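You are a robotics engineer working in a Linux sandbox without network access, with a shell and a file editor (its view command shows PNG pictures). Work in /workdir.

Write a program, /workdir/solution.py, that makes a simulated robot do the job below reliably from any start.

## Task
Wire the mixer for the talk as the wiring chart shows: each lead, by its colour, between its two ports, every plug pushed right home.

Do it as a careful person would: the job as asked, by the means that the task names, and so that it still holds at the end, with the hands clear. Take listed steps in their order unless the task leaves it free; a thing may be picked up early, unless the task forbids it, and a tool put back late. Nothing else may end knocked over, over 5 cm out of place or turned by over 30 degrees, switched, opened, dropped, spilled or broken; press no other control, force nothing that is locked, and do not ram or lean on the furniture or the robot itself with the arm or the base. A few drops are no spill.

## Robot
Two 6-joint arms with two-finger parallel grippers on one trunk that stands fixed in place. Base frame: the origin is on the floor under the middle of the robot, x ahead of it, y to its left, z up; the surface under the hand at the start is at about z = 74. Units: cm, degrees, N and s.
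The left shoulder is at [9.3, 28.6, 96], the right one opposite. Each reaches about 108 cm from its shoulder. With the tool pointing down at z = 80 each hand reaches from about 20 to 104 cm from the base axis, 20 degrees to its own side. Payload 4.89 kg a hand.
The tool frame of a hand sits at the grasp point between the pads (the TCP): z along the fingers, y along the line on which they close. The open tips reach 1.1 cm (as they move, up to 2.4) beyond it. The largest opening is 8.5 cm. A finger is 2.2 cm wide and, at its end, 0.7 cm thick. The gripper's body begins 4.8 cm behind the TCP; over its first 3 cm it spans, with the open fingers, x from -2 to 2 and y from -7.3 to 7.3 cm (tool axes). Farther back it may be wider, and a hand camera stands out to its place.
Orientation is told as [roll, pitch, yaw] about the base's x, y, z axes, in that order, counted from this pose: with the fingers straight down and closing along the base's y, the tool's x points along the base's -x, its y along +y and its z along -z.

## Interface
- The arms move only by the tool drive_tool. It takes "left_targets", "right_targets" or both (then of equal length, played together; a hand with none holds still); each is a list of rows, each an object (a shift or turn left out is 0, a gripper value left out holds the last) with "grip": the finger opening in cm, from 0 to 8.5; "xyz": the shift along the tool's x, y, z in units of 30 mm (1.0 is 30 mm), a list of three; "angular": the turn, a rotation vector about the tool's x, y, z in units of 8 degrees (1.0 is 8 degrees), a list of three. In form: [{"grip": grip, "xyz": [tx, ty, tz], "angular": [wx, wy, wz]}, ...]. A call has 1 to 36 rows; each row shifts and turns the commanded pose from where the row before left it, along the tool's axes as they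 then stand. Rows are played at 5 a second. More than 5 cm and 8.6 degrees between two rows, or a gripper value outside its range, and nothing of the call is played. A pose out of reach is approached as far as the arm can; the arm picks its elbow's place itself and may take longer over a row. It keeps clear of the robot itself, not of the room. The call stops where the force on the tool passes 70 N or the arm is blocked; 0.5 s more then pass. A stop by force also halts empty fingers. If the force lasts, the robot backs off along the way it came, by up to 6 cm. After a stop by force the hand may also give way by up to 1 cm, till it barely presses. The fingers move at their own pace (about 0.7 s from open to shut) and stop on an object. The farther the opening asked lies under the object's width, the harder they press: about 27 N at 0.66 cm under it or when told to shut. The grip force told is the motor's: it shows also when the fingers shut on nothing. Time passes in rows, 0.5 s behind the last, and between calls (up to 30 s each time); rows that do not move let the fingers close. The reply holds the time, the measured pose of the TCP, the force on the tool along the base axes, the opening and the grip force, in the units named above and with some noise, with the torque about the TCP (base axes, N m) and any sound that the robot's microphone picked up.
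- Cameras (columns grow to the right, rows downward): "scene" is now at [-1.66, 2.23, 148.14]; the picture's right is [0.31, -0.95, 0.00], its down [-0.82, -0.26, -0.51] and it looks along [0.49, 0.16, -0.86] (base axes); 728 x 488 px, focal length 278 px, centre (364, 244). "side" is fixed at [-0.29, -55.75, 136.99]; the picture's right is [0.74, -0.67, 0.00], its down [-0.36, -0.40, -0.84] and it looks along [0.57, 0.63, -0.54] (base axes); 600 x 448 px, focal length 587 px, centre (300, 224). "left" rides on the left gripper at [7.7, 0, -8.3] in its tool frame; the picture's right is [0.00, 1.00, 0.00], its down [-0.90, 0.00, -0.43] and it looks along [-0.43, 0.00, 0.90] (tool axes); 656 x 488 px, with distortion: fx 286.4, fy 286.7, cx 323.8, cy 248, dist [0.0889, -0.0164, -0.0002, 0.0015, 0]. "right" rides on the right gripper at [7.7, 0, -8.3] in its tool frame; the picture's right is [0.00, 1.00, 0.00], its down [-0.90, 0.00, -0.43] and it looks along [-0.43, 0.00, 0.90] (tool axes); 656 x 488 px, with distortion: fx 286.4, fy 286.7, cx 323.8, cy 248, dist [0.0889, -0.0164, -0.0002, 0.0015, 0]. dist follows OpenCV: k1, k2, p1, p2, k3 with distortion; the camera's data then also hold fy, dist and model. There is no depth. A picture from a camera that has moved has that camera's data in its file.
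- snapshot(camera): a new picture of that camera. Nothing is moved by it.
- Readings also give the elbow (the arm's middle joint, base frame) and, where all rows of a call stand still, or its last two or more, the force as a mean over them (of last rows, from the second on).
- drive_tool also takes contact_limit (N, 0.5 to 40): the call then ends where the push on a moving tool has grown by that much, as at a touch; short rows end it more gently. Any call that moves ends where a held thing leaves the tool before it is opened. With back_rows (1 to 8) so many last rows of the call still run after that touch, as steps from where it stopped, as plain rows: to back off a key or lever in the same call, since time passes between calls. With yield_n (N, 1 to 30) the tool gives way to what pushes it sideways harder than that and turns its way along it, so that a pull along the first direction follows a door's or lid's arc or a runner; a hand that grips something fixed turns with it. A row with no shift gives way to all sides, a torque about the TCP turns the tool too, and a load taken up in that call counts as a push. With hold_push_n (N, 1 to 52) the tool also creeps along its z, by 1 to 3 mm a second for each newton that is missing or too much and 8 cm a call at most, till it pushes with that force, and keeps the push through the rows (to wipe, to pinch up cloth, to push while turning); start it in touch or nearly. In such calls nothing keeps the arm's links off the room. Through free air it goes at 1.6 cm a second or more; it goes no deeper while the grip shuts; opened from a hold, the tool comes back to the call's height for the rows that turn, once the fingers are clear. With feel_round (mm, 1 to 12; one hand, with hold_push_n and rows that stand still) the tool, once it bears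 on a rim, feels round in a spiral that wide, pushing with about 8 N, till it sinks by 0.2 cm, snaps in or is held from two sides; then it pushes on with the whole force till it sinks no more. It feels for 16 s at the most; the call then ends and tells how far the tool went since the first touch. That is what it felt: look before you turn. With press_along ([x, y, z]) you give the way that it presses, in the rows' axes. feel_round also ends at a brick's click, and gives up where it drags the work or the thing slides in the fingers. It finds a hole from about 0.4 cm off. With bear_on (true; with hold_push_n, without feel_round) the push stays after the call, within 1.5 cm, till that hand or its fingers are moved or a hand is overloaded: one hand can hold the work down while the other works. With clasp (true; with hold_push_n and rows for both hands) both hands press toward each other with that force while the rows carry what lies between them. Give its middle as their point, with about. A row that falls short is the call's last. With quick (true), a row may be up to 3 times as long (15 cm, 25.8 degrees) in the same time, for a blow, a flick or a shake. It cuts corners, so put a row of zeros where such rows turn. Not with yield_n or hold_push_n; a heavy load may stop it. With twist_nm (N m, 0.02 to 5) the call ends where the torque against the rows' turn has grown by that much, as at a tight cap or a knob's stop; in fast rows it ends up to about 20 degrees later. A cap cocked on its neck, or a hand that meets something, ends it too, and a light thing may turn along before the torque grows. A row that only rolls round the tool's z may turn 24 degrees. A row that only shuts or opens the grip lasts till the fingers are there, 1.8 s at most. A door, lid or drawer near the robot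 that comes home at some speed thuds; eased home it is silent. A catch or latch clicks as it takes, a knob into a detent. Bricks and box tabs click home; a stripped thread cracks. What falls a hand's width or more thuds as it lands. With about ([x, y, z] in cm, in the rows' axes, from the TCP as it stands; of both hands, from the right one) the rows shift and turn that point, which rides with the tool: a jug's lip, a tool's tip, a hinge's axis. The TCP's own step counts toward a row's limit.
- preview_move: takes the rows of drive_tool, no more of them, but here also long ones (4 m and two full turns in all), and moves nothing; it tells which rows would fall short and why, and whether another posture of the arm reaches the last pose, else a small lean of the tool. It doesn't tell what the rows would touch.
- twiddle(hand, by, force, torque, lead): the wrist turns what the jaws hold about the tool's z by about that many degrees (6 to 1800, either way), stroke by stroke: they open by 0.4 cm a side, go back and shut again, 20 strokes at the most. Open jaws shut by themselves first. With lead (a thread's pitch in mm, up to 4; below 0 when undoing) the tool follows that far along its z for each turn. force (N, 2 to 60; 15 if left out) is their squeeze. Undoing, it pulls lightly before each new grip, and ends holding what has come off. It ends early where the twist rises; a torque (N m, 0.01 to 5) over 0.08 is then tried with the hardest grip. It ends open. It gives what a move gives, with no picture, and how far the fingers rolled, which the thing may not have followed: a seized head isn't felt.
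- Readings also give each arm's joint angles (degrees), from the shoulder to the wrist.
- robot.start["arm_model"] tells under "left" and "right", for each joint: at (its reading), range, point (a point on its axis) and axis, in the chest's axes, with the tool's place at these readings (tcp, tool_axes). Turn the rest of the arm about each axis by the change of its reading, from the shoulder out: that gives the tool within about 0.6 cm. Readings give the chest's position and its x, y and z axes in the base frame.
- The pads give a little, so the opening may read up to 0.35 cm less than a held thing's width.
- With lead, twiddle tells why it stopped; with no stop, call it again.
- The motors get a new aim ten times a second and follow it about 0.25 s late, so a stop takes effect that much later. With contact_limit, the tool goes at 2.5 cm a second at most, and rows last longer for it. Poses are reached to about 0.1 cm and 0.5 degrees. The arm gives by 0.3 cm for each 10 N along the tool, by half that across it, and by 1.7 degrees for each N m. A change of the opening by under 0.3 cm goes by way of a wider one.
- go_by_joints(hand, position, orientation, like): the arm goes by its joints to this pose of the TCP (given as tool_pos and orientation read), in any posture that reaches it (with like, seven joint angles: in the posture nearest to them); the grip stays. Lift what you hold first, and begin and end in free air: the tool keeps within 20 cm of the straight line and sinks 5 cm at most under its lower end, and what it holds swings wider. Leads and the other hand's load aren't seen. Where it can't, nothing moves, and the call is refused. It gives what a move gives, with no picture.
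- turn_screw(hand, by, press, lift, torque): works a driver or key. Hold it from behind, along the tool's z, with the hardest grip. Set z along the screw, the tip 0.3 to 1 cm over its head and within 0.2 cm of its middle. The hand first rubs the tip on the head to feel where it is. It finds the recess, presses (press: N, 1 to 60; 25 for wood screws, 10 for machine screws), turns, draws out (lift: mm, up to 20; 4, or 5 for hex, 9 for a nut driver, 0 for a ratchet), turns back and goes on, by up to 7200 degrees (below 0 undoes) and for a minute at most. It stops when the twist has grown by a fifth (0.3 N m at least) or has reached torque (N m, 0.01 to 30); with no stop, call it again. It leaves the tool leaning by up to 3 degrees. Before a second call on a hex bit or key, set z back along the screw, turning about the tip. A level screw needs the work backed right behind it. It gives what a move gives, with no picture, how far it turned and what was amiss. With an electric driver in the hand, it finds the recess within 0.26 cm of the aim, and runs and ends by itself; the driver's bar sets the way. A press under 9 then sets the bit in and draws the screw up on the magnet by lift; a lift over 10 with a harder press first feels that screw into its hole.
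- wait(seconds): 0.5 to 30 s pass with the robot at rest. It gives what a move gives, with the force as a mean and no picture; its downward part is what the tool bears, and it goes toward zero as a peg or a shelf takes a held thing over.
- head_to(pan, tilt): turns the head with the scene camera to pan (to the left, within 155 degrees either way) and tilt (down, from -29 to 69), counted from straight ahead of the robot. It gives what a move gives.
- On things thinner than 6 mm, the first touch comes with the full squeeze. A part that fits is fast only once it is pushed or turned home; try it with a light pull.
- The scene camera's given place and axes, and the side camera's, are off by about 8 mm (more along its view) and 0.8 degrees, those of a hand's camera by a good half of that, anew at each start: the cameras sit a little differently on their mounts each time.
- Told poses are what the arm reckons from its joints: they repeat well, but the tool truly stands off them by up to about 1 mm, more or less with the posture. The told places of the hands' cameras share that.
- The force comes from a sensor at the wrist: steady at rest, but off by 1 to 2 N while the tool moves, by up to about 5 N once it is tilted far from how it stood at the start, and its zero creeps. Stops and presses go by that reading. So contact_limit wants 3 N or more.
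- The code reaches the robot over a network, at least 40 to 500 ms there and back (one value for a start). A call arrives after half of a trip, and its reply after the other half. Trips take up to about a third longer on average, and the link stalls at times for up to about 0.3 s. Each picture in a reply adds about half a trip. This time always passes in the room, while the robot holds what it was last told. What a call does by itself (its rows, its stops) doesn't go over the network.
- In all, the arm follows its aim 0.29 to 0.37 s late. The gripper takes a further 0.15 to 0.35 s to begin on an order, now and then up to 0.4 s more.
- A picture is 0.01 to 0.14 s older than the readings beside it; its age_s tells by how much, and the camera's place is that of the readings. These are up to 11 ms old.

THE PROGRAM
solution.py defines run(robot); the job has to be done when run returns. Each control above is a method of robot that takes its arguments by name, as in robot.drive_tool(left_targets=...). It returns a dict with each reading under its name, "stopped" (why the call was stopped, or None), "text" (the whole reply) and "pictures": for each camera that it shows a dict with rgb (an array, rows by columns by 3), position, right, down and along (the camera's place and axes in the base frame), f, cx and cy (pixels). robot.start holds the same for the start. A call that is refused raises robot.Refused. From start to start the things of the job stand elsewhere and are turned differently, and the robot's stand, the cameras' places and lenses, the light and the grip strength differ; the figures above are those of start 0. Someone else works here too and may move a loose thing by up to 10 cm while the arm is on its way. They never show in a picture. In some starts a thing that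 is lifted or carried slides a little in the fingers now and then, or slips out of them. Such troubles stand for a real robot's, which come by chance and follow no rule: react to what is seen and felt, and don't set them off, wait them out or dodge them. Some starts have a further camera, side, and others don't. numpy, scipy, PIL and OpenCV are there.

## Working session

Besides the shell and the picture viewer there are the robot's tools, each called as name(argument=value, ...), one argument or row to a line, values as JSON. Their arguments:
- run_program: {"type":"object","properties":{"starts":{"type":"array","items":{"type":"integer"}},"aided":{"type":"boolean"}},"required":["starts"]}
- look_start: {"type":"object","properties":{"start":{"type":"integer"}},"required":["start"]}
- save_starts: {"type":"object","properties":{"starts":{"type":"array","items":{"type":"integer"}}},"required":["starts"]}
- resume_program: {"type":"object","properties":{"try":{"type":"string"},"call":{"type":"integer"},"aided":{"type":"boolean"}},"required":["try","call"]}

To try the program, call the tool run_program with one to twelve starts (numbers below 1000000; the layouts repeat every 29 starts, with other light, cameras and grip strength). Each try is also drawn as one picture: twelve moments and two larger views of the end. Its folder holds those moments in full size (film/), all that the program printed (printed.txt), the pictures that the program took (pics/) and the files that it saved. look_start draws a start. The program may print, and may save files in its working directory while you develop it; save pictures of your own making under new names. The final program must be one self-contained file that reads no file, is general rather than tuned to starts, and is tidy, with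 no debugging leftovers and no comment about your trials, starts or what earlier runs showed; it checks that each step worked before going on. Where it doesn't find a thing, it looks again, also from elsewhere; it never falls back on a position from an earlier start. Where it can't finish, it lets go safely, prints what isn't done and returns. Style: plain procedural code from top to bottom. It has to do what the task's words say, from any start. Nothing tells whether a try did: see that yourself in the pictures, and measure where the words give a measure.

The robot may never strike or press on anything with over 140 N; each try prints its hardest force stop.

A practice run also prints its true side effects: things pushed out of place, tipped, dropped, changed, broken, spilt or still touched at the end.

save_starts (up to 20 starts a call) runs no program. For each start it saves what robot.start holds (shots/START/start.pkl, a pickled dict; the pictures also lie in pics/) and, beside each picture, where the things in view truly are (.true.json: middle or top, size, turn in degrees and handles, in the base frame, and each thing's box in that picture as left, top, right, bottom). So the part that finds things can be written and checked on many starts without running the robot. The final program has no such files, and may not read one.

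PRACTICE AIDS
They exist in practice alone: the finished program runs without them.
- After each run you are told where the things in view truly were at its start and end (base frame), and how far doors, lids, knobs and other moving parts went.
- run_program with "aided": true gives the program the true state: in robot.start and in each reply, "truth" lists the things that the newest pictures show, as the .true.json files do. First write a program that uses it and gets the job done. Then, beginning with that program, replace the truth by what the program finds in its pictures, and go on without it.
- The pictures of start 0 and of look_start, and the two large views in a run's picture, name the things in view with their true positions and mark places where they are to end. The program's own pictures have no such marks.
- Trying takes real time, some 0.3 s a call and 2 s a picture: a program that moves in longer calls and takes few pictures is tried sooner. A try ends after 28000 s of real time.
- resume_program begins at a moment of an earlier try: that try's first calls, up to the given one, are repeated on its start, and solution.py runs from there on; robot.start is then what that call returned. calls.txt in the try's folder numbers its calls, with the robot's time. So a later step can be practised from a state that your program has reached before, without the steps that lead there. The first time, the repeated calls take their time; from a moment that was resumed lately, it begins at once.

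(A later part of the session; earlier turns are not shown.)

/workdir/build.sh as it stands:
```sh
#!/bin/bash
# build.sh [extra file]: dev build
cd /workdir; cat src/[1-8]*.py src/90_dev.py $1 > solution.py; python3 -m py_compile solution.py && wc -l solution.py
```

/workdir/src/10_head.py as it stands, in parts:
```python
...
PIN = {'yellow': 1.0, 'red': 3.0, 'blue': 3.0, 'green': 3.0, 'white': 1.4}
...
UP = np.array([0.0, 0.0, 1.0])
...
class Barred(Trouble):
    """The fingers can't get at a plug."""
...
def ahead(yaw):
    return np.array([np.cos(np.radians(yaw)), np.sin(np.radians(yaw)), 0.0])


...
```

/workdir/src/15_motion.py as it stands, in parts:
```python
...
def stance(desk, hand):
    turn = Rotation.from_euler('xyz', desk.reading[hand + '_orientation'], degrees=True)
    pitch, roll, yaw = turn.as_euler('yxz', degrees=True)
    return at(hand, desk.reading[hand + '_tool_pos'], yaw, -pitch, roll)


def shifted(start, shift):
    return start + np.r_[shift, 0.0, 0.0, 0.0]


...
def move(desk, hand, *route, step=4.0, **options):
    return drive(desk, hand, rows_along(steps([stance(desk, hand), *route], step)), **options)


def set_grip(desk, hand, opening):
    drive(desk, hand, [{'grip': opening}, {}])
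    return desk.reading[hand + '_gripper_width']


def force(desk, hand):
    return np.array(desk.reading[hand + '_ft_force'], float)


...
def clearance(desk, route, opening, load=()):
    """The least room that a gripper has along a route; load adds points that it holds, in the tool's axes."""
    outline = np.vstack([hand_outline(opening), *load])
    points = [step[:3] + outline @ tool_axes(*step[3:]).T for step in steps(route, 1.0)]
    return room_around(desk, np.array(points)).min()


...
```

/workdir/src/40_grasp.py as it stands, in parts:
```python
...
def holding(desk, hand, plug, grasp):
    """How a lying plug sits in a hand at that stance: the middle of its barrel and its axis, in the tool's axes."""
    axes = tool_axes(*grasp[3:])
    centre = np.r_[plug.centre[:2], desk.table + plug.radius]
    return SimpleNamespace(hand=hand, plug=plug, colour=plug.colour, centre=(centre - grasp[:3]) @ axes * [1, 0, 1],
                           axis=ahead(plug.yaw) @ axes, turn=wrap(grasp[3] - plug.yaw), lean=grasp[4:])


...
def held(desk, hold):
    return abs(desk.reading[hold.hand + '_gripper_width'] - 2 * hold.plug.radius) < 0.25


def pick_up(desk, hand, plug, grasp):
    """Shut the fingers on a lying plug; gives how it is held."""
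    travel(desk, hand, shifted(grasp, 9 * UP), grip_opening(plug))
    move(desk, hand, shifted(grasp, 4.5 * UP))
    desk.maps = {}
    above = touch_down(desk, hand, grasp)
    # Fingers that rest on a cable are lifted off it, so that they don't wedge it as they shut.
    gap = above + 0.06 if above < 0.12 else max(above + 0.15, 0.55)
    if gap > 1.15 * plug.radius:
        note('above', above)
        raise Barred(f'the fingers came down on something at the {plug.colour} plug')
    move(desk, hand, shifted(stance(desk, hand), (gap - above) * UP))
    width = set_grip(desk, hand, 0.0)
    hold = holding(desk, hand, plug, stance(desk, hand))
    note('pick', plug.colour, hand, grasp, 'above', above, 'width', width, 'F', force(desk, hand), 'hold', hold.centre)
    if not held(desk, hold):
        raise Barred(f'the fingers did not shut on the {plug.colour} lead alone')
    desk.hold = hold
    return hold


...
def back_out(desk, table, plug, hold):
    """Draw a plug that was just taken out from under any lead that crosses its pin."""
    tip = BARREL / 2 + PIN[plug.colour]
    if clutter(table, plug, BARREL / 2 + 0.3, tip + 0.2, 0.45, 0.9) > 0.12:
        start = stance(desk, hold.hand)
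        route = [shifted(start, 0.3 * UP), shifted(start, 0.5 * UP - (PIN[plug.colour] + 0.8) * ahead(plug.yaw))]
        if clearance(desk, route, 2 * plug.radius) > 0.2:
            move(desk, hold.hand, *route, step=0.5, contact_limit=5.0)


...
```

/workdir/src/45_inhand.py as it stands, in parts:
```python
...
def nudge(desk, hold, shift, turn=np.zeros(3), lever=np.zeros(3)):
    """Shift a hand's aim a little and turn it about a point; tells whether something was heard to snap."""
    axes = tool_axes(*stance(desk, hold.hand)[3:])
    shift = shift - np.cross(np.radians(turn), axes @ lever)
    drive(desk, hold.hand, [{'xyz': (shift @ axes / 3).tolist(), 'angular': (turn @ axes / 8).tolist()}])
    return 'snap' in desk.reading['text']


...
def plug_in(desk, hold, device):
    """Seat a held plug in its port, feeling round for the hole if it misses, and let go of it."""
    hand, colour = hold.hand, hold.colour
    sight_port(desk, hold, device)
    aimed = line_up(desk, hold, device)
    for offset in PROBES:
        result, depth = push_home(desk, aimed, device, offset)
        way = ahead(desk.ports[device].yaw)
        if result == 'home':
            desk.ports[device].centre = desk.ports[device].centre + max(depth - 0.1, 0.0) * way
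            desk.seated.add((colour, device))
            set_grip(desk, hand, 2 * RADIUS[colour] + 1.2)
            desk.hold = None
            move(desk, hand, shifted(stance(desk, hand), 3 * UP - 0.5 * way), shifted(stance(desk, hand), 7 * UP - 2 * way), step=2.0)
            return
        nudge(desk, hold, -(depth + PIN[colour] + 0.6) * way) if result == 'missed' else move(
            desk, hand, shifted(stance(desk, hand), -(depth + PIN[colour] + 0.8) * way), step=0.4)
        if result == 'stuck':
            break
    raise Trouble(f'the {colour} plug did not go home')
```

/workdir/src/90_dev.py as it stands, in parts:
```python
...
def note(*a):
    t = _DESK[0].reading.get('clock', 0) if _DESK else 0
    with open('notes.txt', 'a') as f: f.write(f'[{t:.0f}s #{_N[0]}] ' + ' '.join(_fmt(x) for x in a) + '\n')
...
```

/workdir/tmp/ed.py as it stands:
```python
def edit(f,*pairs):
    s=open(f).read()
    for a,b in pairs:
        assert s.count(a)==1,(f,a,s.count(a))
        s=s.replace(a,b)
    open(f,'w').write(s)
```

```bash
cd /workdir && cat src/60_main.py src/90_dev.py tmp/run3.py; wc -l src/*
```

```text
# ---------------------------------------------------------------- the job

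def survey(desk):
    """Lift the hands, find the devices and fit the hands' cameras."""
    for hand in HANDS:
        start = stance(desk, hand)
        move(desk, hand, shifted(start, max(desk.table + 33 - start[2], 0) * UP))
        desk.hand = hand
        park(desk)
    views = find_devices(desk)
    for hand in ('right', 'left'):
        calibrate(desk, hand, views[hand] + tour_ports(desk, hand))


def offside(desk, point):
    """How far to the left of the mixer a point lies."""
    return point[1] - desk.ports['mixer'].centre[1]


def plug_for(desk, colour, device):
    """The loose plug of a lead for one of its ports: for the device, the one on the device's side."""
    side = np.sign(offside(desk, desk.ports[colour].centre)) * (-1 if device == 'mixer' else 1)
    return max(search_plugs(desk, colour), key=lambda plug: side * plug.centre[1])


def may_snare(desk, colour):
    """Whether a lead would be pulled taut if it came to be looped through one that is done."""
    def slack(lead):
        return (CABLE - np.linalg.norm(socket(desk, lead, lead)[0] - socket(desk, lead, 'mixer')[0])) / 2

    return any(slack(colour) + slack(lead) - abs(slot(colour) - slot(lead)) < 7.0
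               for lead, device in desk.seated if device == 'mixer')


def draw_out(desk, hold):
    """Draw a lead outward by its held plug until its other end is out from under the leads that are done."""
    mixer = desk.ports['mixer'].centre
    side = np.sign(offside(desk, desk.ports[hold.colour].centre))
    for out, back in product((62, 58, 54), (22, 18, 14, 10)):
        goal = stance_for(hold, np.r_[mixer[0] - back, mixer[1] + side * out, desk.table + 12], 90.0 * side)
        route = find_route(desk, hold.hand, stance(desk, hold.hand), goal, 1.4, 14.0, plug_outline(hold))
        if route and clearance(desk, [goal], 1.4) > 1.5:
            stopped = move(desk, hold.hand, *route[1:], step=2.0, contact_limit=5.0)
            note('drawn out', goal, stopped, stance(desk, hold.hand))
            return


def connect(desk, colour, device):
    """Put one end of a lead into its port, trying anew where a step fails."""
    barred = False
    for _ in range(6):
        try:
            if barred:
                drag_plug(desk, plug_for(desk, colour, device))
            barred = False
            hold = take_plug(desk, plug_for(desk, colour, device), device)
            if device != 'mixer' and (colour, 'mixer') not in desk.seated and may_snare(desk, colour):
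                draw_out(desk, hold)
            return plug_in(desk, hold, device)
        except (Trouble, desk.robot.Refused) as trouble:
            print(f'{colour} lead: {trouble}')
            note('TROUBLE', colour, device, trouble)
            barred = isinstance(trouble, Barred) and not barred
            empty_hand(desk, device)


def wire_side(desk, side):
    """Connect the devices on one side of the mixer."""
    leads = [colour for colour in COLOURS if side * offside(desk, desk.ports[colour].centre) > 0]

    def nearness(colour):
        try:
            return plug_for(desk, colour, colour).centre[0]
        except Trouble:
            return 0.0

    # Plugs that lie near the devices go first, before a seated plug bars the way to them.
    for colour in sorted((colour for colour in leads if (colour, colour) not in desk.seated), key=nearness, reverse=True):
        connect(desk, colour, colour)
    for colour in sorted(leads, key=lambda colour: -side * slot(colour)):
        if (colour, 'mixer') not in desk.seated:
            connect(desk, colour, 'mixer')


# ---- dev only
import pickle as _pickle, time as _time
_LOG = []
_DESK = []
def _fmt(a):
    if isinstance(a, (np.ndarray, float, np.floating)): return str(np.round(a, 2).tolist())
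    return str(a)
def note(*a):
    t = _DESK[0].reading.get('clock', 0) if _DESK else 0
    with open('notes.txt', 'a') as f: f.write(f'[{t:.0f}s #{_N[0]}] ' + ' '.join(_fmt(x) for x in a) + '\n')
_N = [0]
class _Spy:
    def __init__(self, robot): self._r = robot
    def __getattr__(self, k):
        v = getattr(self._r, k)
        if k in ('drive_tool', 'snapshot', 'wait', 'preview_move', 'head_to', 'go_by_joints'):
            def f(*a, **kw):
                r = v(*a, **kw); _N[0] += 1
                if k == 'snapshot':
                    cam = kw['camera']; d = _DESK[0]
                    _LOG.append(dict(n=_N[0], cam=cam, pic={q: w for q, w in r['pictures'][cam].items() if q != 'rgb'}, truth=r.get('truth'), mount=d.mounts.get(cam), table=d.table,
                                     ports={q: (w.centre.copy(), w.yaw) for q, w in d.ports.items() if w}, seated=set(d.seated), reading={q: w for q, w in d.reading.items() if q not in ('pictures', 'arm_model', 'truth')}))
                    _pickle.dump(_LOG, open('log.pkl', 'wb'))
                else:
                    with open('replies.txt', 'a') as fh: fh.write(f'#{_N[0]} {k} ' + str({q: (w if 'targets' not in q else len(w)) for q, w in kw.items()}) + ' ' + r['text'].replace('\n', ' | ') + '\n')
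                return r
            return f
        return v
def new_desk(robot):
    desk = SimpleNamespace(robot=_Spy(robot), reading=robot.start, hand=None, table=74.0, ports={}, seated=set(), port_levels={}, maps={}, hold=None, mounts={hand: np.zeros(6) for hand in HANDS})
    _DESK.append(desk)
    return desk


def run(robot):
    desk = new_desk(robot)
    survey(desk)
    for side in (1, -1):
        wire_side(desk, side)
    park(desk)
    print('seated', len(desk.seated))
  128 src/10_head.py
  179 src/15_motion.py
  222 src/20_ports.py
  178 src/30_plugs.py
  239 src/40_grasp.py
  155 src/45_inhand.py
   84 src/60_main.py
   34 src/90_dev.py
 1219 total
```

```bash
cd /workdir && cat src/20_ports.py src/30_plugs.py
```

```text
# ---------------------------------------------------------------- finding ports

def tint(rgb, colour):
    """How strongly picture values show the colour of a ring; the mixer's grey rings count as white."""
    r, g, b = rgb[..., 0], rgb[..., 1], rgb[..., 2]
    if colour == 'yellow':
        return np.minimum(r, g) - b
    if colour == 'red':
        return r - 1.5 * g
    if colour == 'green':
        return g - np.maximum(r, b)
    if colour == 'blue':
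        return b - np.maximum(r, g)
    return (r + g + 2 * b) / 4


def ring_scores(view, centres, yaw, colour):
    """For each centre, how clearly an upright ring of that colour with a dark hole stands there."""
    shade = tint(view['image'], colour)
    light = tint(view['image'], 'white')
    middle = project(view, centres)
    sideways = project(view, centres + beside(yaw)) - middle
    upward = project(view, centres + UP) - middle
    inner, outer, bright = [], [], []
    for angle in np.arange(12) * np.pi / 6:
        spoke = np.cos(angle) * sideways + np.sin(angle) * upward
        inner.append(lookup(shade, middle + 0.74 * spoke))
        outer.append(lookup(shade, middle + 1.38 * spoke))
        bright.append(lookup(light, middle + 1.38 * spoke))
    inner, outer, face = np.array(inner), np.array(outer), np.median(bright, 0)
    contrast = np.sort(inner - outer, 0)[1:5].mean(0)
    hole = np.median(inner, 0) - lookup(shade, middle)
    spread = np.subtract(*np.sort(inner, 0)[[-2, 1]])
    return np.clip(np.minimum(contrast, 2 * hole) / (0.5 * spread + 0.1 * face + 3), 0, None)


def trace_ring(view, centre, yaw, colour):
    """Trace the rim of a ring that stands near centre: the pixel of its middle, or None."""
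    angles = np.arange(60) * np.pi / 30
    radii = np.arange(0.6, 1.56, 0.02)
    spokes = np.outer(np.cos(angles), beside(yaw)) + np.outer(np.sin(angles), UP)
    terms = np.column_stack([np.ones(60)] + [wave(k * angles) for k in (1, 2) for wave in (np.cos, np.sin)])
    shade = tint(view['image'], colour)
    for _ in range(3):
        polar = sample(view, centre + spokes[:, None] * radii[:, None], shade)
        drop = -np.gradient(ndimage.gaussian_filter(polar, (0.5, 3.0), mode=('wrap', 'nearest')), axis=1)
        drop[:, :8] = drop[:, -3:] = 0
        near = abs(np.arange(len(radii)) - drop.argmax(1)[:, None]) < 10
        edge = np.clip(drop - 0.5 * drop.max(1, keepdims=True), 0, None) * near + 1e-9
        rim = edge @ radii / edge.sum(1)
        weight = np.ones(60)
        for scale in (0.2, 0.1, 0.05, 0.04, 0.04, 0.04):
            shape = np.linalg.lstsq(terms * weight[:, None], rim * weight, rcond=None)[0]
            miss = rim - terms @ shape
            weight = 1 / (1 + (miss / scale) ** 2)
        centre = centre + shape[1] * beside(yaw) + shape[2] * UP
    if np.mean(abs(miss) < 0.07) < 0.75 or abs(shape[0] - RING) > 0.17 or np.hypot(*shape[3:]) > 0.3:
        return None
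    return SimpleNamespace(view=view, middle=project(view, centre))


def sight_ring(view, guess, yaw, colour, reach):
    """Look for a ring within reach of where it is thought to be, and trace it."""
    offsets = np.arange(-reach, reach + 0.01, 0.1)
    grid = guess + offsets[:, None, None] * UP + offsets[None, :, None] * beside(yaw)
    scores = ring_scores(view, grid, yaw, colour)
    if scores.max() < 0.8:
        return None
    return trace_ring(view, grid[np.unravel_index(scores.argmax(), scores.shape)], yaw, colour)


def face_heading(views, centre, device, likely=0.0, spread=50.0):
    """The heading of a device's face, from the edge where it meets the lighter table."""
    yaws, scores = np.arange(likely - spread, likely + spread, 0.5), 0.0
    across, depth = np.meshgrid(np.linspace(-1, 1, 31) * (CASES[device][0][3] - 0.8), np.arange(-0.9, 0.9, 0.04))
    points = np.array([centre - PORT_HEIGHT * UP + across[..., None] * beside(yaw) + depth[..., None] * ahead(yaw)
                       for yaw in yaws])
    for view in views:
        light = np.log(sample(view, points, view['image'][..., 0]) + 10)
        drop = np.clip(light[:, :-4] - light[:, 4:], 0, 0.4)
        scores = scores + (drop.mean(-1) ** 2).max(-1)
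    return yaws[ndimage.gaussian_filter1d(scores, 2).argmax()]


def slot(colour):
    """How far to the left of the mixer's middle a lead's port lies."""
    return (2 - COLOURS.index(colour)) * PORT_PITCH


def socket(desk, colour, device):
    """The centre and heading of the port of a lead on its own device or on the mixer."""
    port = desk.ports[device]
    return port.centre + (slot(colour) if device == 'mixer' else 0.0) * beside(port.yaw), port.yaw


def best_ring(views, grid, colour, allowed=True):
    """The clearest ring of a colour on a level grid of centres, with its rough heading, or None."""
    yaws = (-20.0, 0.0, 20.0)
    scores = np.array([[ring_scores(view, grid, yaw, colour) for view in views] for yaw in yaws]) * allowed
    for _ in range(4):
        turn, index, row, column = np.unravel_index(scores.argmax(), scores.shape)
        centre = grid[row, column]
        seen = scores.max() > 0.8 and trace_ring(views[index], centre, yaws[turn], colour)
        if seen:
            return SimpleNamespace(centre=on_level(seen.view, seen.middle, centre[2]), yaw=yaws[turn])
        scores[:, index, np.linalg.norm(grid - centre, axis=-1) < 1.0] = 0
    return None


def best_mixer(desk, views, grid, likely_yaw=0.0):
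    """The best place on a level grid for the mixer, going by the ports in its row that are still free, or None."""
    step = grid[1, 0, 0] - grid[0, 0, 0]
    rings = np.minimum(np.max([ring_scores(view, grid, likely_yaw, 'white') for view in views], 0), 2.0)
    rings = ndimage.maximum_filter(rings, 3).astype(np.float32)
    sides = [slot(colour) for colour in COLOURS if (colour, 'mixer') not in desk.seated]
    best = (1.2, None, 0.0)
    for turn in np.arange(-30, 30.1, 1.0):
        shifts = [side * beside(likely_yaw + turn) / step for side in sides]
        total = np.mean([cv2.warpAffine(rings, np.float32([[1, 0, -shift[1]], [0, 1, -shift[0]]]), rings.shape[::-1])
                         for shift in shifts], 0)
        total = cv2.blur(total, (3, 3)) - 0.002 * abs(turn)
        if total.max() > best[0]:
            best = (total.max(), grid[np.unravel_index(total.argmax(), total.shape)], likely_yaw + turn)
    return None if best[1] is None else SimpleNamespace(centre=best[1], yaw=best[2])


def find_devices(desk):
    """Look along the desk with both hands until the mixer and every ringed port is found."""
    grid = level_grid((30, 78), (-70, 70), desk.table + PORT_HEIGHT, 0.2)
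    views = {hand: [] for hand in HANDS}
    for x, ys, yaw in ((36, (2, 34), 0), (30, (18, 52), 0), (38, (10, 45), -20), (38, (-10, 25), 20)):
        for hand, side in HANDS.items():
            for y in ys:
                travel(desk, hand, at(hand, [x, side * y, desk.table + 25], side * yaw, 30.0), WIDE)
                views[hand].append(look(desk, hand))
        every = views['left'] + views['right']
        desk.ports = {'mixer': best_mixer(desk, every, grid)}
        if desk.ports['mixer']:
            allowed = room_around(desk, grid) > 1.5
            desk.ports.update({colour: best_ring(every, grid, colour, allowed) for colour in COLOURS})
        if all(desk.ports.values()):
            return views
        missing = [name for name, port in desk.ports.items() if not port]
        desk.ports = {name: port for name, port in desk.ports.items() if port}
    raise Trouble('found no port for: ' + ', '.join(missing))


def tour_ports(desk, hand):
    """Pictures of the ports from many sides."""
    side, mixer, views = HANDS[hand], desk.ports['mixer'], []
    for back, across, height, yaw, tilt, roll in ((9, 3, 9, 0, 15, 0), (10, -14, 12, 40, 15, 0), (10, 14, 12, -40, 15, 0),
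                                                  (9, -8, 7, 0, 40, 0), (10, 30, 12, 10, 15, 0), (5, 22, 26, 0, 0, 0),
                                                  (12, 5, 14, 0, 25, -25), (12, 0, 14, 0, 25, 25)):
        place = mixer.centre - back * ahead(mixer.yaw) + side * across * beside(mixer.yaw) + height * UP
        goal = free_stance(desk, hand, at(hand, place, mixer.yaw + side * yaw, tilt, side * roll), WIDE)
        if goal is not None:
            travel(desk, hand, goal, WIDE)
            views.append(look(desk, hand))
    return views


def calibrate(desk, hand, views):
    """Fit the mount of a hand's camera, and the ports, to the rings in its pictures."""
    mixer = desk.ports['mixer']
    sightings = {name: [] for name in desk.ports}
    for view in views:
        for colour in COLOURS:
            for device in (colour, 'mixer'):
                centre, yaw = socket(desk, colour, device)
                line = (centre - view['eye']) / np.linalg.norm(centre - view['eye'])
                if line @ ahead(yaw) > 0.35 and line @ view['axes'][2] > 0.6:
                    seen = sight_ring(view, centre, yaw, 'white' if device == 'mixer' else colour, 1.4)
                    if seen:
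                        seen.side = slot(colour) if device == 'mixer' else 0.0
                        sightings[device].append(seen)
    if len({id(seen.view) for seen in sightings['mixer']}) < 4:
        raise Trouble(f'the {hand} camera does not show the ports well enough')
    names = [name for name in sightings if len(sightings[name]) > 1]

    def misses(fit):
        mount, height, yaw, places = fit[:6], fit[6], fit[7], fit[8:].reshape(-1, 2)
        errors = [mount * [0.6, 0.6, 0.6, 30, 30, 30], [0.6 * (height - desk.table - PORT_HEIGHT)]]
        for name, place in zip(names, places):
            for seen in sightings[name]:
                errors.append(project(mounted(seen.view, mount), np.r_[place, height] + seen.side * beside(yaw)) - seen.middle)
        return np.concatenate(errors)

    fit = np.r_[np.zeros(6), mixer.centre[2], mixer.yaw, np.ravel([desk.ports[name].centre[:2] for name in names])]
    for loss in ('soft_l1', 'cauchy'):
        fit = least_squares(misses, fit, loss=loss, f_scale=0.5).x
    desk.mounts[hand], desk.port_levels[hand], desk.table = fit[:6], fit[6], fit[6] - PORT_HEIGHT
    for name, place in zip(names, fit[8:].reshape(-1, 2)):
        port = desk.ports[name]
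        port.centre = np.r_[place, fit[6]]
        port.yaw = fit[7] if name == 'mixer' else face_heading(
            [mounted(seen.view, fit[:6]) for seen in sightings[name]], port.centre, name)
    note('calibrate', hand, fit[:3], np.degrees(fit[3:6]), 'z', fit[6], 'n', {k: len(v) for k, v in sightings.items()}, 'res', np.median(abs(misses(fit))), np.percentile(abs(misses(fit)), 95))
    note({name: (port.centre[:2].round(2).tolist(), round(float(port.yaw), 1)) for name, port in desk.ports.items()})


def update_port(desk, hand, view, colour, device):
    """Measure a free port anew in a picture; tells how far it is from where it was, or None if it isn't seen."""
    (x, y, _), before = desk.ports[device].centre, socket(desk, colour, device)[0]
    grid = level_grid((x - 12, x + 12), (y - 22, y + 22), desk.port_levels[hand], 0.15)
    if device == 'mixer':
        port = best_mixer(desk, [view], grid, desk.ports[device].yaw)
    else:
        port = best_ring([view], grid, colour, np.hypot(grid[..., 0] - x, grid[..., 1] - y) < 12)
    side = slot(colour) if device == 'mixer' else 0.0
    ring = 'white' if device == 'mixer' else colour
    seen = port and sight_ring(view, port.centre + side * beside(port.yaw), port.yaw, ring, 0.6)
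    if not seen:
        return None
    centre = on_level(view, seen.middle, desk.port_levels[hand])
    moved = np.linalg.norm(centre - before)
    port.yaw = face_heading([view], centre - side * beside(port.yaw), device, desk.ports[device].yaw, min(7 + 8 * moved, 40))
    port.centre = centre - side * beside(port.yaw)
    desk.ports[device] = port
    note('port', colour, device, centre, port.yaw, 'moved', centre - before)
    return moved


# ---------------------------------------------------------------- finding plugs

def ramp(value, low, high):
    return np.clip((value - low) / (high - low), 0, 1)


def open_sight(desk, view):
    """The part of a picture that is neither behind the fingers nor behind a device or a seated plug."""
    free = np.ones(view['image'].shape[:2], np.float32)
    free[int(view['cy'] + 0.16 * view['fy']):] = 0
    for port, box in solids(desk):
        corners = np.array([(a, b, c) for a in box[::3] for b in box[1::3] for c in box[2::3]])
        corners = port.centre - PORT_HEIGHT * UP + corners @ [ahead(port.yaw), beside(port.yaw), UP]
        points = np.linspace(corners[:, None], corners[None, :], 12).reshape(-1, 3)
        local = (points - view['eye']) @ view['axes'].T
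        points = points[local[:, 2] > 0.5 * np.linalg.norm(local, axis=1)]
        if len(points) > 2:
            cv2.fillConvexPoly(free, cv2.convexHull(project(view, points).astype(np.int32)), 0)
    return free


def table_map(desk, view, step, height=0.6):
    """What a picture shows on a level grid over the table: the share of each colour, and of black."""
    x, y, _ = on_level(view, np.array([view['cx'], 0.6 * view['cy']]), desk.table)
    span = max(0.9 * (view['eye'][2] - desk.table), 16.0)
    grid = level_grid((x - span, x + span), (y - span, y + span), desk.table + height, step)
    rgb, seen = sample(view, grid), sample(view, grid, open_sight(desk, view)) > 0.99
    log = np.log(rgb + 4)
    warm, sunny = log[..., 0] - log[..., 1], log[..., 1] - log[..., 2]
    wood = seen & (rgb[..., 0] >= np.median(rgb[seen, 0])) if seen.any() else ~seen
    warm, sunny = warm - np.median(warm[wood]), sunny - np.median(sunny[wood])
    filled = np.where(seen[..., None], rgb, np.median(rgb[wood], 0)).astype(np.uint8)
    light = log - np.log(cv2.medianBlur(filled, 2 * int(2.0 / step) + 1) + 4.0)
    shares = {'yellow': ramp(sunny, 0.25, 0.6) * ramp(abs(warm), 0.4, 0.25),
              'red': ramp(warm, 0.3, 0.7),
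              'blue': ramp(sunny, -0.25, -0.5) * ramp(warm, -0.15, -0.35),
              'green': ramp(warm, -0.22, -0.5) * ramp(sunny, -0.15, 0.05),
              'white': ramp(light[..., 2], 0.15, 0.4) * ramp(warm, -0.4, -0.25) * ramp(warm + sunny, -0.04, -0.16),
              'black': ramp(light.max(-1), -0.35, -0.8)}
    return SimpleNamespace(grid=grid, step=step, seen=seen,
                           shares={name: (share * seen).astype(np.float32) for name, share in shares.items()})


def plug_scores(table, colour, yaw):
    """For each point of a map, how well a plug fits whose barrel lies there, pointing along yaw."""
    reach = np.arange(-int(3.8 / table.step), int(3.8 / table.step) + 1) * table.step
    offsets = np.stack(np.meshgrid(reach, reach, indexing='ij'), -1)
    along, across = offsets @ ahead(yaw)[:2], abs(offsets @ beside(yaw)[:2])
    radius, end = RADIUS[colour], BARREL / 2

    def patch(back, front, width):
        inside = np.minimum(np.minimum(along - back, front - along), width - across)
        return ramp(inside, -table.step / 2, table.step / 2)

    barrel, cable, boot = patch(-end, end, radius), patch(-3.6, -2.8, 0.3), patch(-end - 0.75, -end - 0.15, 0.25)
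    around = patch(-end - 0.7, end + 0.7, radius + 0.35) - barrel
    pattern = barrel / barrel.sum() - 0.8 * around / around.sum() + 0.2 * cable / cable.sum()
    flanks = patch(-end, end, radius + 1.2) - patch(-end, end, radius + 0.5)
    dark = 0.2 * boot / boot.sum() - 0.4 * flanks / flanks.sum()
    return sum(cv2.filter2D(share, -1, kernel, borderType=cv2.BORDER_CONSTANT)
               for share, kernel in ((table.own, pattern), (table.black, dark), (table.others, 0.45 * barrel / barrel.sum())))


def lying(colour, centre, yaw, radius=None, score=0.0):
    """The barrel of a plug that lies on the table or, with its radius, a piece of cable."""
    return SimpleNamespace(colour=colour, centre=centre, yaw=wrap(yaw), radius=radius or RADIUS[colour], score=score)


def find_plugs(table, colour):
    """The plugs of a colour that lie on a map, the clearest first."""
    own = table.shares[colour]
    others = (1 - own) * np.max([table.shares[lead] for lead in COLOURS if lead != colour], 0)
    blobs = cv2.blur(own, (int(1.0 / table.step),) * 2)
    plugs, margin = [], int(7.0 / table.step)
    while blobs.max() > 0.58 and len(plugs) < 10:
        row, column = np.unravel_index(blobs.argmax(), blobs.shape)
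        part = np.s_[max(row - margin, 0):row + margin, max(column - margin, 0):column + margin]
        crop = SimpleNamespace(step=table.step, own=own[part], others=others[part], black=table.shares['black'][part])
        near = np.linalg.norm(table.grid[part] - table.grid[row, column], axis=-1) < 1.8
        yaw = 0.0
        for turns in (np.arange(-180, 180, 12.0), np.arange(-9, 10, 1.5)):
            scores = np.array([plug_scores(crop, colour, yaw + turn) * near for turn in turns])
            best = np.unravel_index(scores.argmax(), scores.shape)
            yaw += turns[best[0]]
        centre = table.grid[part][best[1:]]
        along, across = np.moveaxis((table.grid[part] - centre) @ np.transpose([ahead(yaw), beside(yaw)]), -1, 0)
        front, back = (crop.own[(way * along > 2.4) & (abs(across) < 0.3 * abs(along))].sum() * table.step ** 2 for way in (1, -1))
        yaw += 180 * (front > 2.5 * back + 0.3)
        plugs.append(lying(colour, centre - 0.12 * ahead(yaw), yaw, score=scores.max()))
        for spot in (centre, table.grid[row, column]):
            blobs[np.linalg.norm(table.grid - spot, axis=-1) < 1.9] = 0
    return distinct([plug for plug in plugs if plug.score > 0.7])


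def distinct(plugs):
    """The plugs by falling score, without those that lie on a better one or on the start of its cable."""
    kept = []
    for plug in sorted(plugs, key=lambda plug: -plug.score):
        if all(np.linalg.norm(plug.centre - other.centre + back * ahead(other.yaw)) > 1.2
               for other in kept for back in range(-1, 6)):
            kept.append(plug)
    return kept


def look_down(desk, hand, goal, step):
    """A map of the table from a stance, or from the nearest free one; the other hand goes if this one can't."""
    for hand in (hand, other(hand)):
        place = free_stance(desk, hand, at(hand, goal[:3], *goal[3:]), WIDE)
        if place is not None and np.linalg.norm(place[:2] - goal[:2]) < 7.0:
            travel(desk, hand, place, WIDE)
            return table_map(desk, look(desk, hand), step)
    return None


def search_plugs(desk, colour):
    """Look over the table, from more and more places, until the loose plugs of a lead are found."""
    wanted = 2 - sum((colour, device) in desk.seated for device in (colour, 'mixer'))
    mixer, plugs = desk.ports['mixer'].centre, []
    first = HANDS[desk.hand or 'right']
    places = ((14, 22 * first, 0), (14, -22 * first, 0), (14, 0, 0), (14, -48, 0), (14, 45, 0), (8, 30, 90), (8, -30, -90),
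              (8, 0, 90), (-8, 35, 0), (-8, -35, 0), (26, 15, 0), (26, -15, 0))
    for count, place in enumerate(places):
        if place not in desk.maps:
            goal = np.r_[mixer[0] - place[0], mixer[1] + place[1], desk.table + 28, place[2], 0.0, 0.0]
            desk.maps[place] = look_down(desk, desk.hand or 'right', goal, 0.12)
        plugs = distinct(plugs + (find_plugs(desk.maps[place], colour) if desk.maps[place] else []))
        if len(plugs) >= wanted and plugs[wanted - 1].score > 1.0 - 0.04 * count:
            break
    note('search', colour, [(p.centre[:2].round(1).tolist(), round(float(p.yaw)), round(float(p.score), 2)) for p in plugs])
    if not plugs:
        raise Trouble(f'found no loose {colour} plug')
    return plugs[:wanted]


def inspect_plug(desk, hand, plug):
    """A plug as seen from close above, with a map of what lies around it."""
    found = []
    for height, turn, forward in ((14, 0, -1), (18, 90, 2), (18, -90, 2)):
        goal = np.r_[plug.centre + height * UP + forward * ahead(plug.yaw + turn), plug.yaw + turn, 0.0, 0.0]
        table = look_down(desk, hand, goal, 0.08)
        found += [(seen, table) for seen in (find_plugs(table, plug.colour) if table else [])
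                  if np.linalg.norm(seen.centre - plug.centre) < 3.0]
        if any(seen.score > 0.88 for seen, _ in found):
            break
    if not found:
        raise Trouble(f'the {plug.colour} plug is not where it was seen')
    return max(found, key=lambda pair: pair[0].score)


def clutter(table, plug, back, front, inner, outer):
    """The area of leads on a map in the two strips beside a plug's axis; what isn't seen counts a little."""
    along, across = np.meshgrid(np.arange(back, front, 0.1), np.arange(-outer, outer + 0.01, 0.1))
    points = plug.centre + along[..., None] * ahead(plug.yaw) + across[..., None] * beside(plug.yaw)
    pixels = (points - table.grid[0, 0])[..., 1::-1] / table.step
    leads = np.max([lookup(table.shares[colour], pixels) for colour in COLOURS], 0) > 0.5
    unseen = 1 - lookup(table.seen.astype(np.float32), pixels)
    return 0.01 * np.sum((leads + 0.1 * unseen) * (abs(across) >= inner))


def cable_pieces(table, plug):
    """Pieces of a plug's cable on a map, those near the plug and clear of other leads first."""
    share = cv2.GaussianBlur(table.shares[plug.colour], (0, 0), 0.15 / table.step)
    slope_x, slope_y = np.gradient(share)
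    xx, xy, yy = (cv2.GaussianBlur(term, (0, 0), 0.6 / table.step) for term in (slope_x ** 2, slope_x * slope_y, slope_y ** 2))
    distance = np.linalg.norm(table.grid - plug.centre, axis=-1)
    ridge = share * (np.hypot(xx - yy, 2 * xy) > 0.7 * (xx + yy)) * (distance > BARREL / 2 + BOOT + PAD)
    pieces = []
    while ridge.max() > 0.55:
        best = np.unravel_index(ridge.argmax(), ridge.shape)
        yaw = np.degrees(np.arctan2(2 * xy[best], xx[best] - yy[best])) / 2 + 90
        piece = lying(plug.colour, table.grid[best], yaw, CABLE_RADIUS)
        piece.score = -distance[best] - 25 * clutter(table, piece, -PAD - 0.3, PAD + 0.3, CABLE_RADIUS + 0.25, 1.5)
        pieces.append(piece)
        reach = int(1.2 / table.step)
        ridge[max(best[0] - reach, 0):best[0] + reach, max(best[1] - reach, 0):best[1] + reach] = 0
    return sorted(pieces, key=lambda piece: -piece.score)
```

```bash
cd /workdir; cat tmp/ed.py tmp/show.py tmp/rep.py tmp/lib.py
```

```text
def edit(f,*pairs):
    s=open(f).read()
    for a,b in pairs:
        assert s.count(a)==1,(f,a,s.count(a))
        s=s.replace(a,b)
    open(f,'w').write(s)
exec(open('tmp/lib.py').read())
# show.py run ncols scale crop(u0,v0,u1,v1|-) call-numbers...
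d=sys.argv[1]; L=pickle.load(open(d+'/log.pkl','rb')); n=int(sys.argv[2]); sc=float(sys.argv[3]); crop=sys.argv[4]
F=sorted([f for f in glob.glob(d+'/pics/*.png') if '/000_' not in f],key=lambda f:int(f.split('/')[-1].split('_')[0]))[-len(L):]
ims=[]
for a in sys.argv[5:]:
    i=min(range(len(L)),key=lambda i:abs(L[i]['n']-int(a)))
    im=cv2.imread(F[i])
    if crop!='-':
        u0,v0,u1,v1=map(int,crop.split(',')); im=im[v0:v1,u0:u1]
        im=(255*(im/255.)**0.65).astype(np.uint8)
    im=cv2.resize(im,None,fx=sc,fy=sc,interpolation=cv2.INTER_CUBIC if sc>1 else cv2.INTER_AREA)
    cv2.putText(im,f"#{L[i]['n']} {L[i]['cam'][0]}",(4,16),0,.55,(0,255,255),1); ims.append(im)
cv2.imwrite('tmp/a.png',tile(ims,n))
import sys,re
# rep.py run a b : compact replies
d=sys.argv[1]; rng=[tuple(map(int,x.split('-'))) for x in sys.argv[2:]]
for l in open(d+'/replies.txt'):
    n=int(l.split()[0][1:])
    if not any(r[0]<=n<=r[-1] for r in rng): continue
    h='left' if 'left_targets' in l else 'right'
    head=l[:l.index('clock')].replace('drive_tool','').replace('_targets','').replace("'",'')
    parts=l[l.index('clock'):].strip().split(' | ')
    keep=[p.split(': ',1)[1] for p in parts if p.startswith('clock') or any(p.startswith(h+'_'+k) for k in ('tool_pos','orientation','ft_force','gripper_width','joint'))]
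    rest=[p for p in parts if not re.match(r'(left_|right_|clock|chest|head pan)',p)]
    print(head,' '.join(keep),' / '.join(rest)[:330])
import glob, pickle, json, sys, time
for f in sorted(glob.glob('/workdir/src/[1-8]*.py')): exec(compile(open(f).read(), f, 'exec'))
def save(f,im): cv2.imwrite(f,np.ascontiguousarray(im[:,:,::-1]) if im.ndim==3 else im)
def mkview(p, mount=np.zeros(6)):
    v=mounted(p,mount); v['image']=cv2.GaussianBlur(p['rgb'].astype(np.float32),(0,0),0.7); return v
def load(path):
    p=json.load(open(path[:-4]+'.json'))
    for k in ('position','right','down','along','dist'):
        if k in p: p[k]=np.array(p[k],float)
    p['rgb']=cv2.imread(path)[:,:,::-1].copy(); return p
def tile(ims,n):
    ims=list(ims)
    while len(ims)%n: ims.append(np.zeros_like(ims[0]))
    return np.vstack([np.hstack(ims[i:i+n]) for i in range(0,len(ims),n)])
def note(*a): print(' '.join(str(np.round(x,2).tolist()) if isinstance(x,(np.ndarray,float,np.floating)) else str(x) for x in a))
def load_log(d):
    L=pickle.load(open(d+'/log.pkl','rb'))
    F=sorted([f for f in glob.glob(d+'/pics/*.png') if '/000_' not in f],key=lambda f:int(f.split('/')[-1].split('_')[0]))[-len(L):]
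    assert len(F)==len(L),(len(F),len(L))
    for e,f in zip(L,F):
        p=dict(e['pic']); p['rgb']=cv2.imread(f)[:,:,::-1].copy(); e['file']=f
        e['view']=mkview(p,e['mount'] if e['mount'] is not None else np.zeros(6))
    return L
def desk_of(e):
    return SimpleNamespace(table=e['table'],ports={k:SimpleNamespace(centre=v[0].copy(),yaw=v[1]) for k,v in e['ports'].items()},seated=set(e['seated']),port_levels={h:e['table']+4.2 for h in HANDS},mounts={h:np.zeros(6) for h in HANDS},hand=None,reading=e['reading'])
def true_plugs(truth):
    out=[]
    for t in truth:
        if t['name'].endswith(' plug'):
            col=t['name'].split()[0]; c=np.array(t['centre'],float)
            lead=[l for l in truth if l['name']==col+' lead']
            if not lead or 'corners' not in lead[0]: continue
            E=np.array(lead[0]['corners'],float); e=E[np.linalg.norm(E-c,axis=1).argmin()]
            d=c-e; n=np.linalg.norm(d)
            if n>4.5: continue
            d/=n; out.append(SimpleNamespace(colour=col,centre=c-d*(PIN[col]-BOOT)/2,yaw=np.degrees(np.arctan2(d[1],d[0])),dz=d[2]))
    return out
```

```bash
cd /workdir && grep -h " pick " runs/00[89]*/notes.txt | awk '{print $4, $(NF-10), $(NF-9), $(NF-8), $(NF-7), $(NF-6)}' | head -0; grep -h " pick " runs/00[89]*/notes.txt | sed -E 's/.* pick ([a-z]+) ([a-z]+) .*above ([-0-9.]+) width ([0-9.]+).*/\1 \3 \4/' | sort | awk '{a[$1]=a[$1]" "$2"/"$3} END{for(k in a) print k, a[k]}'; cat tmp/r1.py; tail -5 runs/012_start87/notes.txt
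```

```text
red  -0.0/1.4 -0.01/1.4 -0.01/1.4 -0.02/1.4 -0.02/1.4 -0.03/1.4 -0.05/0.28 -0.05/1.36 -0.06/1.4 -0.07/1.4 0.0/1.4 0.0/1.4
yellow  -0.01/1.12 -0.01/1.15 -0.02/0.28 -0.02/1.12 -0.02/1.12 -0.02/1.12 -0.02/1.12 -0.04/1.12 -0.04/1.12 -0.05/1.12 -0.06/1.12 -0.07/1.12 0.0/0.94 0.0/0.94 0.0/1.08 0.01/0.86 0.01/1.08 0.01/1.12 0.01/1.12 0.01/1.12 0.13/0.94 0.22/0.64 0.28/1.12 0.3/1.12 0.35/1.12 0.36/1.12 0.37/1.22
white  -0.02/1.12 -0.02/1.12 -0.03/1.12 -0.03/1.12 -0.04/1.12 -0.04/1.12 -0.05/1.12 -0.09/1.12 -0.1/1.12 -0.1/1.12 0.02/1.12 0.03/1.12 0.03/1.12 0.24/1.24
green  -0.0/1.4 -0.02/1.4 -0.02/1.4 -0.02/1.4 -0.05/1.4 -0.05/1.4 -0.07/1.4 -0.11/1.4 0.01/1.4 0.02/1.4 0.37/1.4 0.38/1.4
blue  -0.01/1.37 -0.01/1.4 -0.01/1.4 -0.01/1.44 -0.01/1.44 -0.02/1.37 -0.03/1.4 -0.03/1.4 -0.03/1.4 -0.04/1.4 -0.05/1.44 -0.07/1.4 -0.09/1.4 -0.1/1.4 -0.1/1.44 -0.13/1.48 0.03/1.4 0.14/1.3 0.48/1.4


def run(robot):
    desk = new_desk(robot)
    for g in (1.35, 0.85):
        set_grip(desk,'left',g)
        print(desk.reading['stopped'], desk.reading['left_gripper_width'], desk.reading['left_grasp_force'], stance(desk,'left').round(2), force(desk,'left'))
        look(desk,'left')
    move(desk,'left',shifted(stance(desk,'left'),4*UP))
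    print(desk.reading['stopped'], desk.reading['left_gripper_width'], desk.reading['left_grasp_force'], stance(desk,'left').round(2), force(desk,'left'))
    look(desk,'left')tail: cannot open 'runs/012_start87/notes.txt' for reading: No such file or directory
```

```bash
cd /workdir && cat > tmp/e1.py <<'EOF'
exec(open('tmp/ed.py').read())
edit('src/40_grasp.py',
('''    # Fingers that rest on a cable are lifted off it, so that they don't wedge it as they shut.
    gap = above + 0.06 if above < 0.12 else max(above + 0.15, 0.55)
    if gap > 1.15 * plug.radius:
        note('above', above)
        raise Barred(f'the fingers came down on something at the {plug.colour} plug')
    move(desk, hand, shifted(stance(desk, hand), (gap - above) * UP))
    width = set_grip(desk, hand, 0.0)
    hold = holding(desk, hand, plug, stance(desk, hand))
    note('pick', plug.colour, hand, grasp, 'above', above, 'width', width, 'F', force(desk, hand), 'hold', hold.centre)
    if not held(desk, hold):
        raise Barred(f'the fingers did not shut on the {plug.colour} lead alone')
    desk.hold = hold
    return hold
''','''    if above > 0.7 * plug.radius + 0.06:
        note('above', above)
        raise Barred(f'the fingers came down on something at the {plug.colour} plug')
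    move(desk, hand, shifted(stance(desk, hand), 0.06 * UP))
    # The full squeeze comes only off the table, where it can't wedge a cable under a fingertip.
    for opening in (2 * plug.radius + 0.25, 2 * plug.radius - 0.3):
        width = set_grip(desk, hand, opening)
    desk.hold = hold = holding(desk, hand, plug, stance(desk, hand))
    note('pick', plug.colour, hand, grasp, 'above', above, 'width', width, 'F', force(desk, hand), desk.reading[hand + '_grasp_force'], 'hold', hold.centre)
    if held(desk, hold):
        move(desk, hand, shifted(stance(desk, hand), 0.45 * UP), step=0.25, contact_limit=5.0)
        width = set_grip(desk, hand, 0.0)
        note('squeezed', width, force(desk, hand))
    if not held(desk, hold):
        raise Barred(f'the fingers did not shut on the {plug.colour} lead alone')
    return hold
'''),
('''2 * hold.plug.radius) < 0.25''','''2 * hold.plug.radius) < 0.22'''),
('''        route = [shifted(start, 0.3 * UP), shifted(start, 0.5 * UP - (PIN[plug.colour] + 0.8) * ahead(plug.yaw))]
        if clearance(desk, route, 2 * plug.radius) > 0.2:
            move(desk, hold.hand, *route, step=0.5, contact_limit=5.0)''',
'''        goal = shifted(start, -(PIN[plug.colour] + 0.8) * ahead(plug.yaw))
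        if clearance(desk, [start, goal], 2 * plug.radius) > 0.2:
            move(desk, hold.hand, goal, step=0.5, contact_limit=5.0)'''))
edit('src/45_inhand.py',
('''        nudge(desk, hold, -(depth + PIN[colour] + 0.6) * way) if result == 'missed' else move(
            desk, hand, shifted(stance(desk, hand), -(depth + PIN[colour] + 0.8) * way), step=0.4)
        if result == 'stuck':
            break
''','''        if result == 'stuck':
            move(desk, hand, shifted(stance(desk, hand), -(depth + PIN[colour] + 0.8) * way), step=0.4)
            break
        nudge(desk, hold, -(depth + PIN[colour] + 0.6) * way)
'''))
EOF
python3 tmp/e1.py && ./build.sh tmp/run3.py
```

```text
1231 solution.py
```

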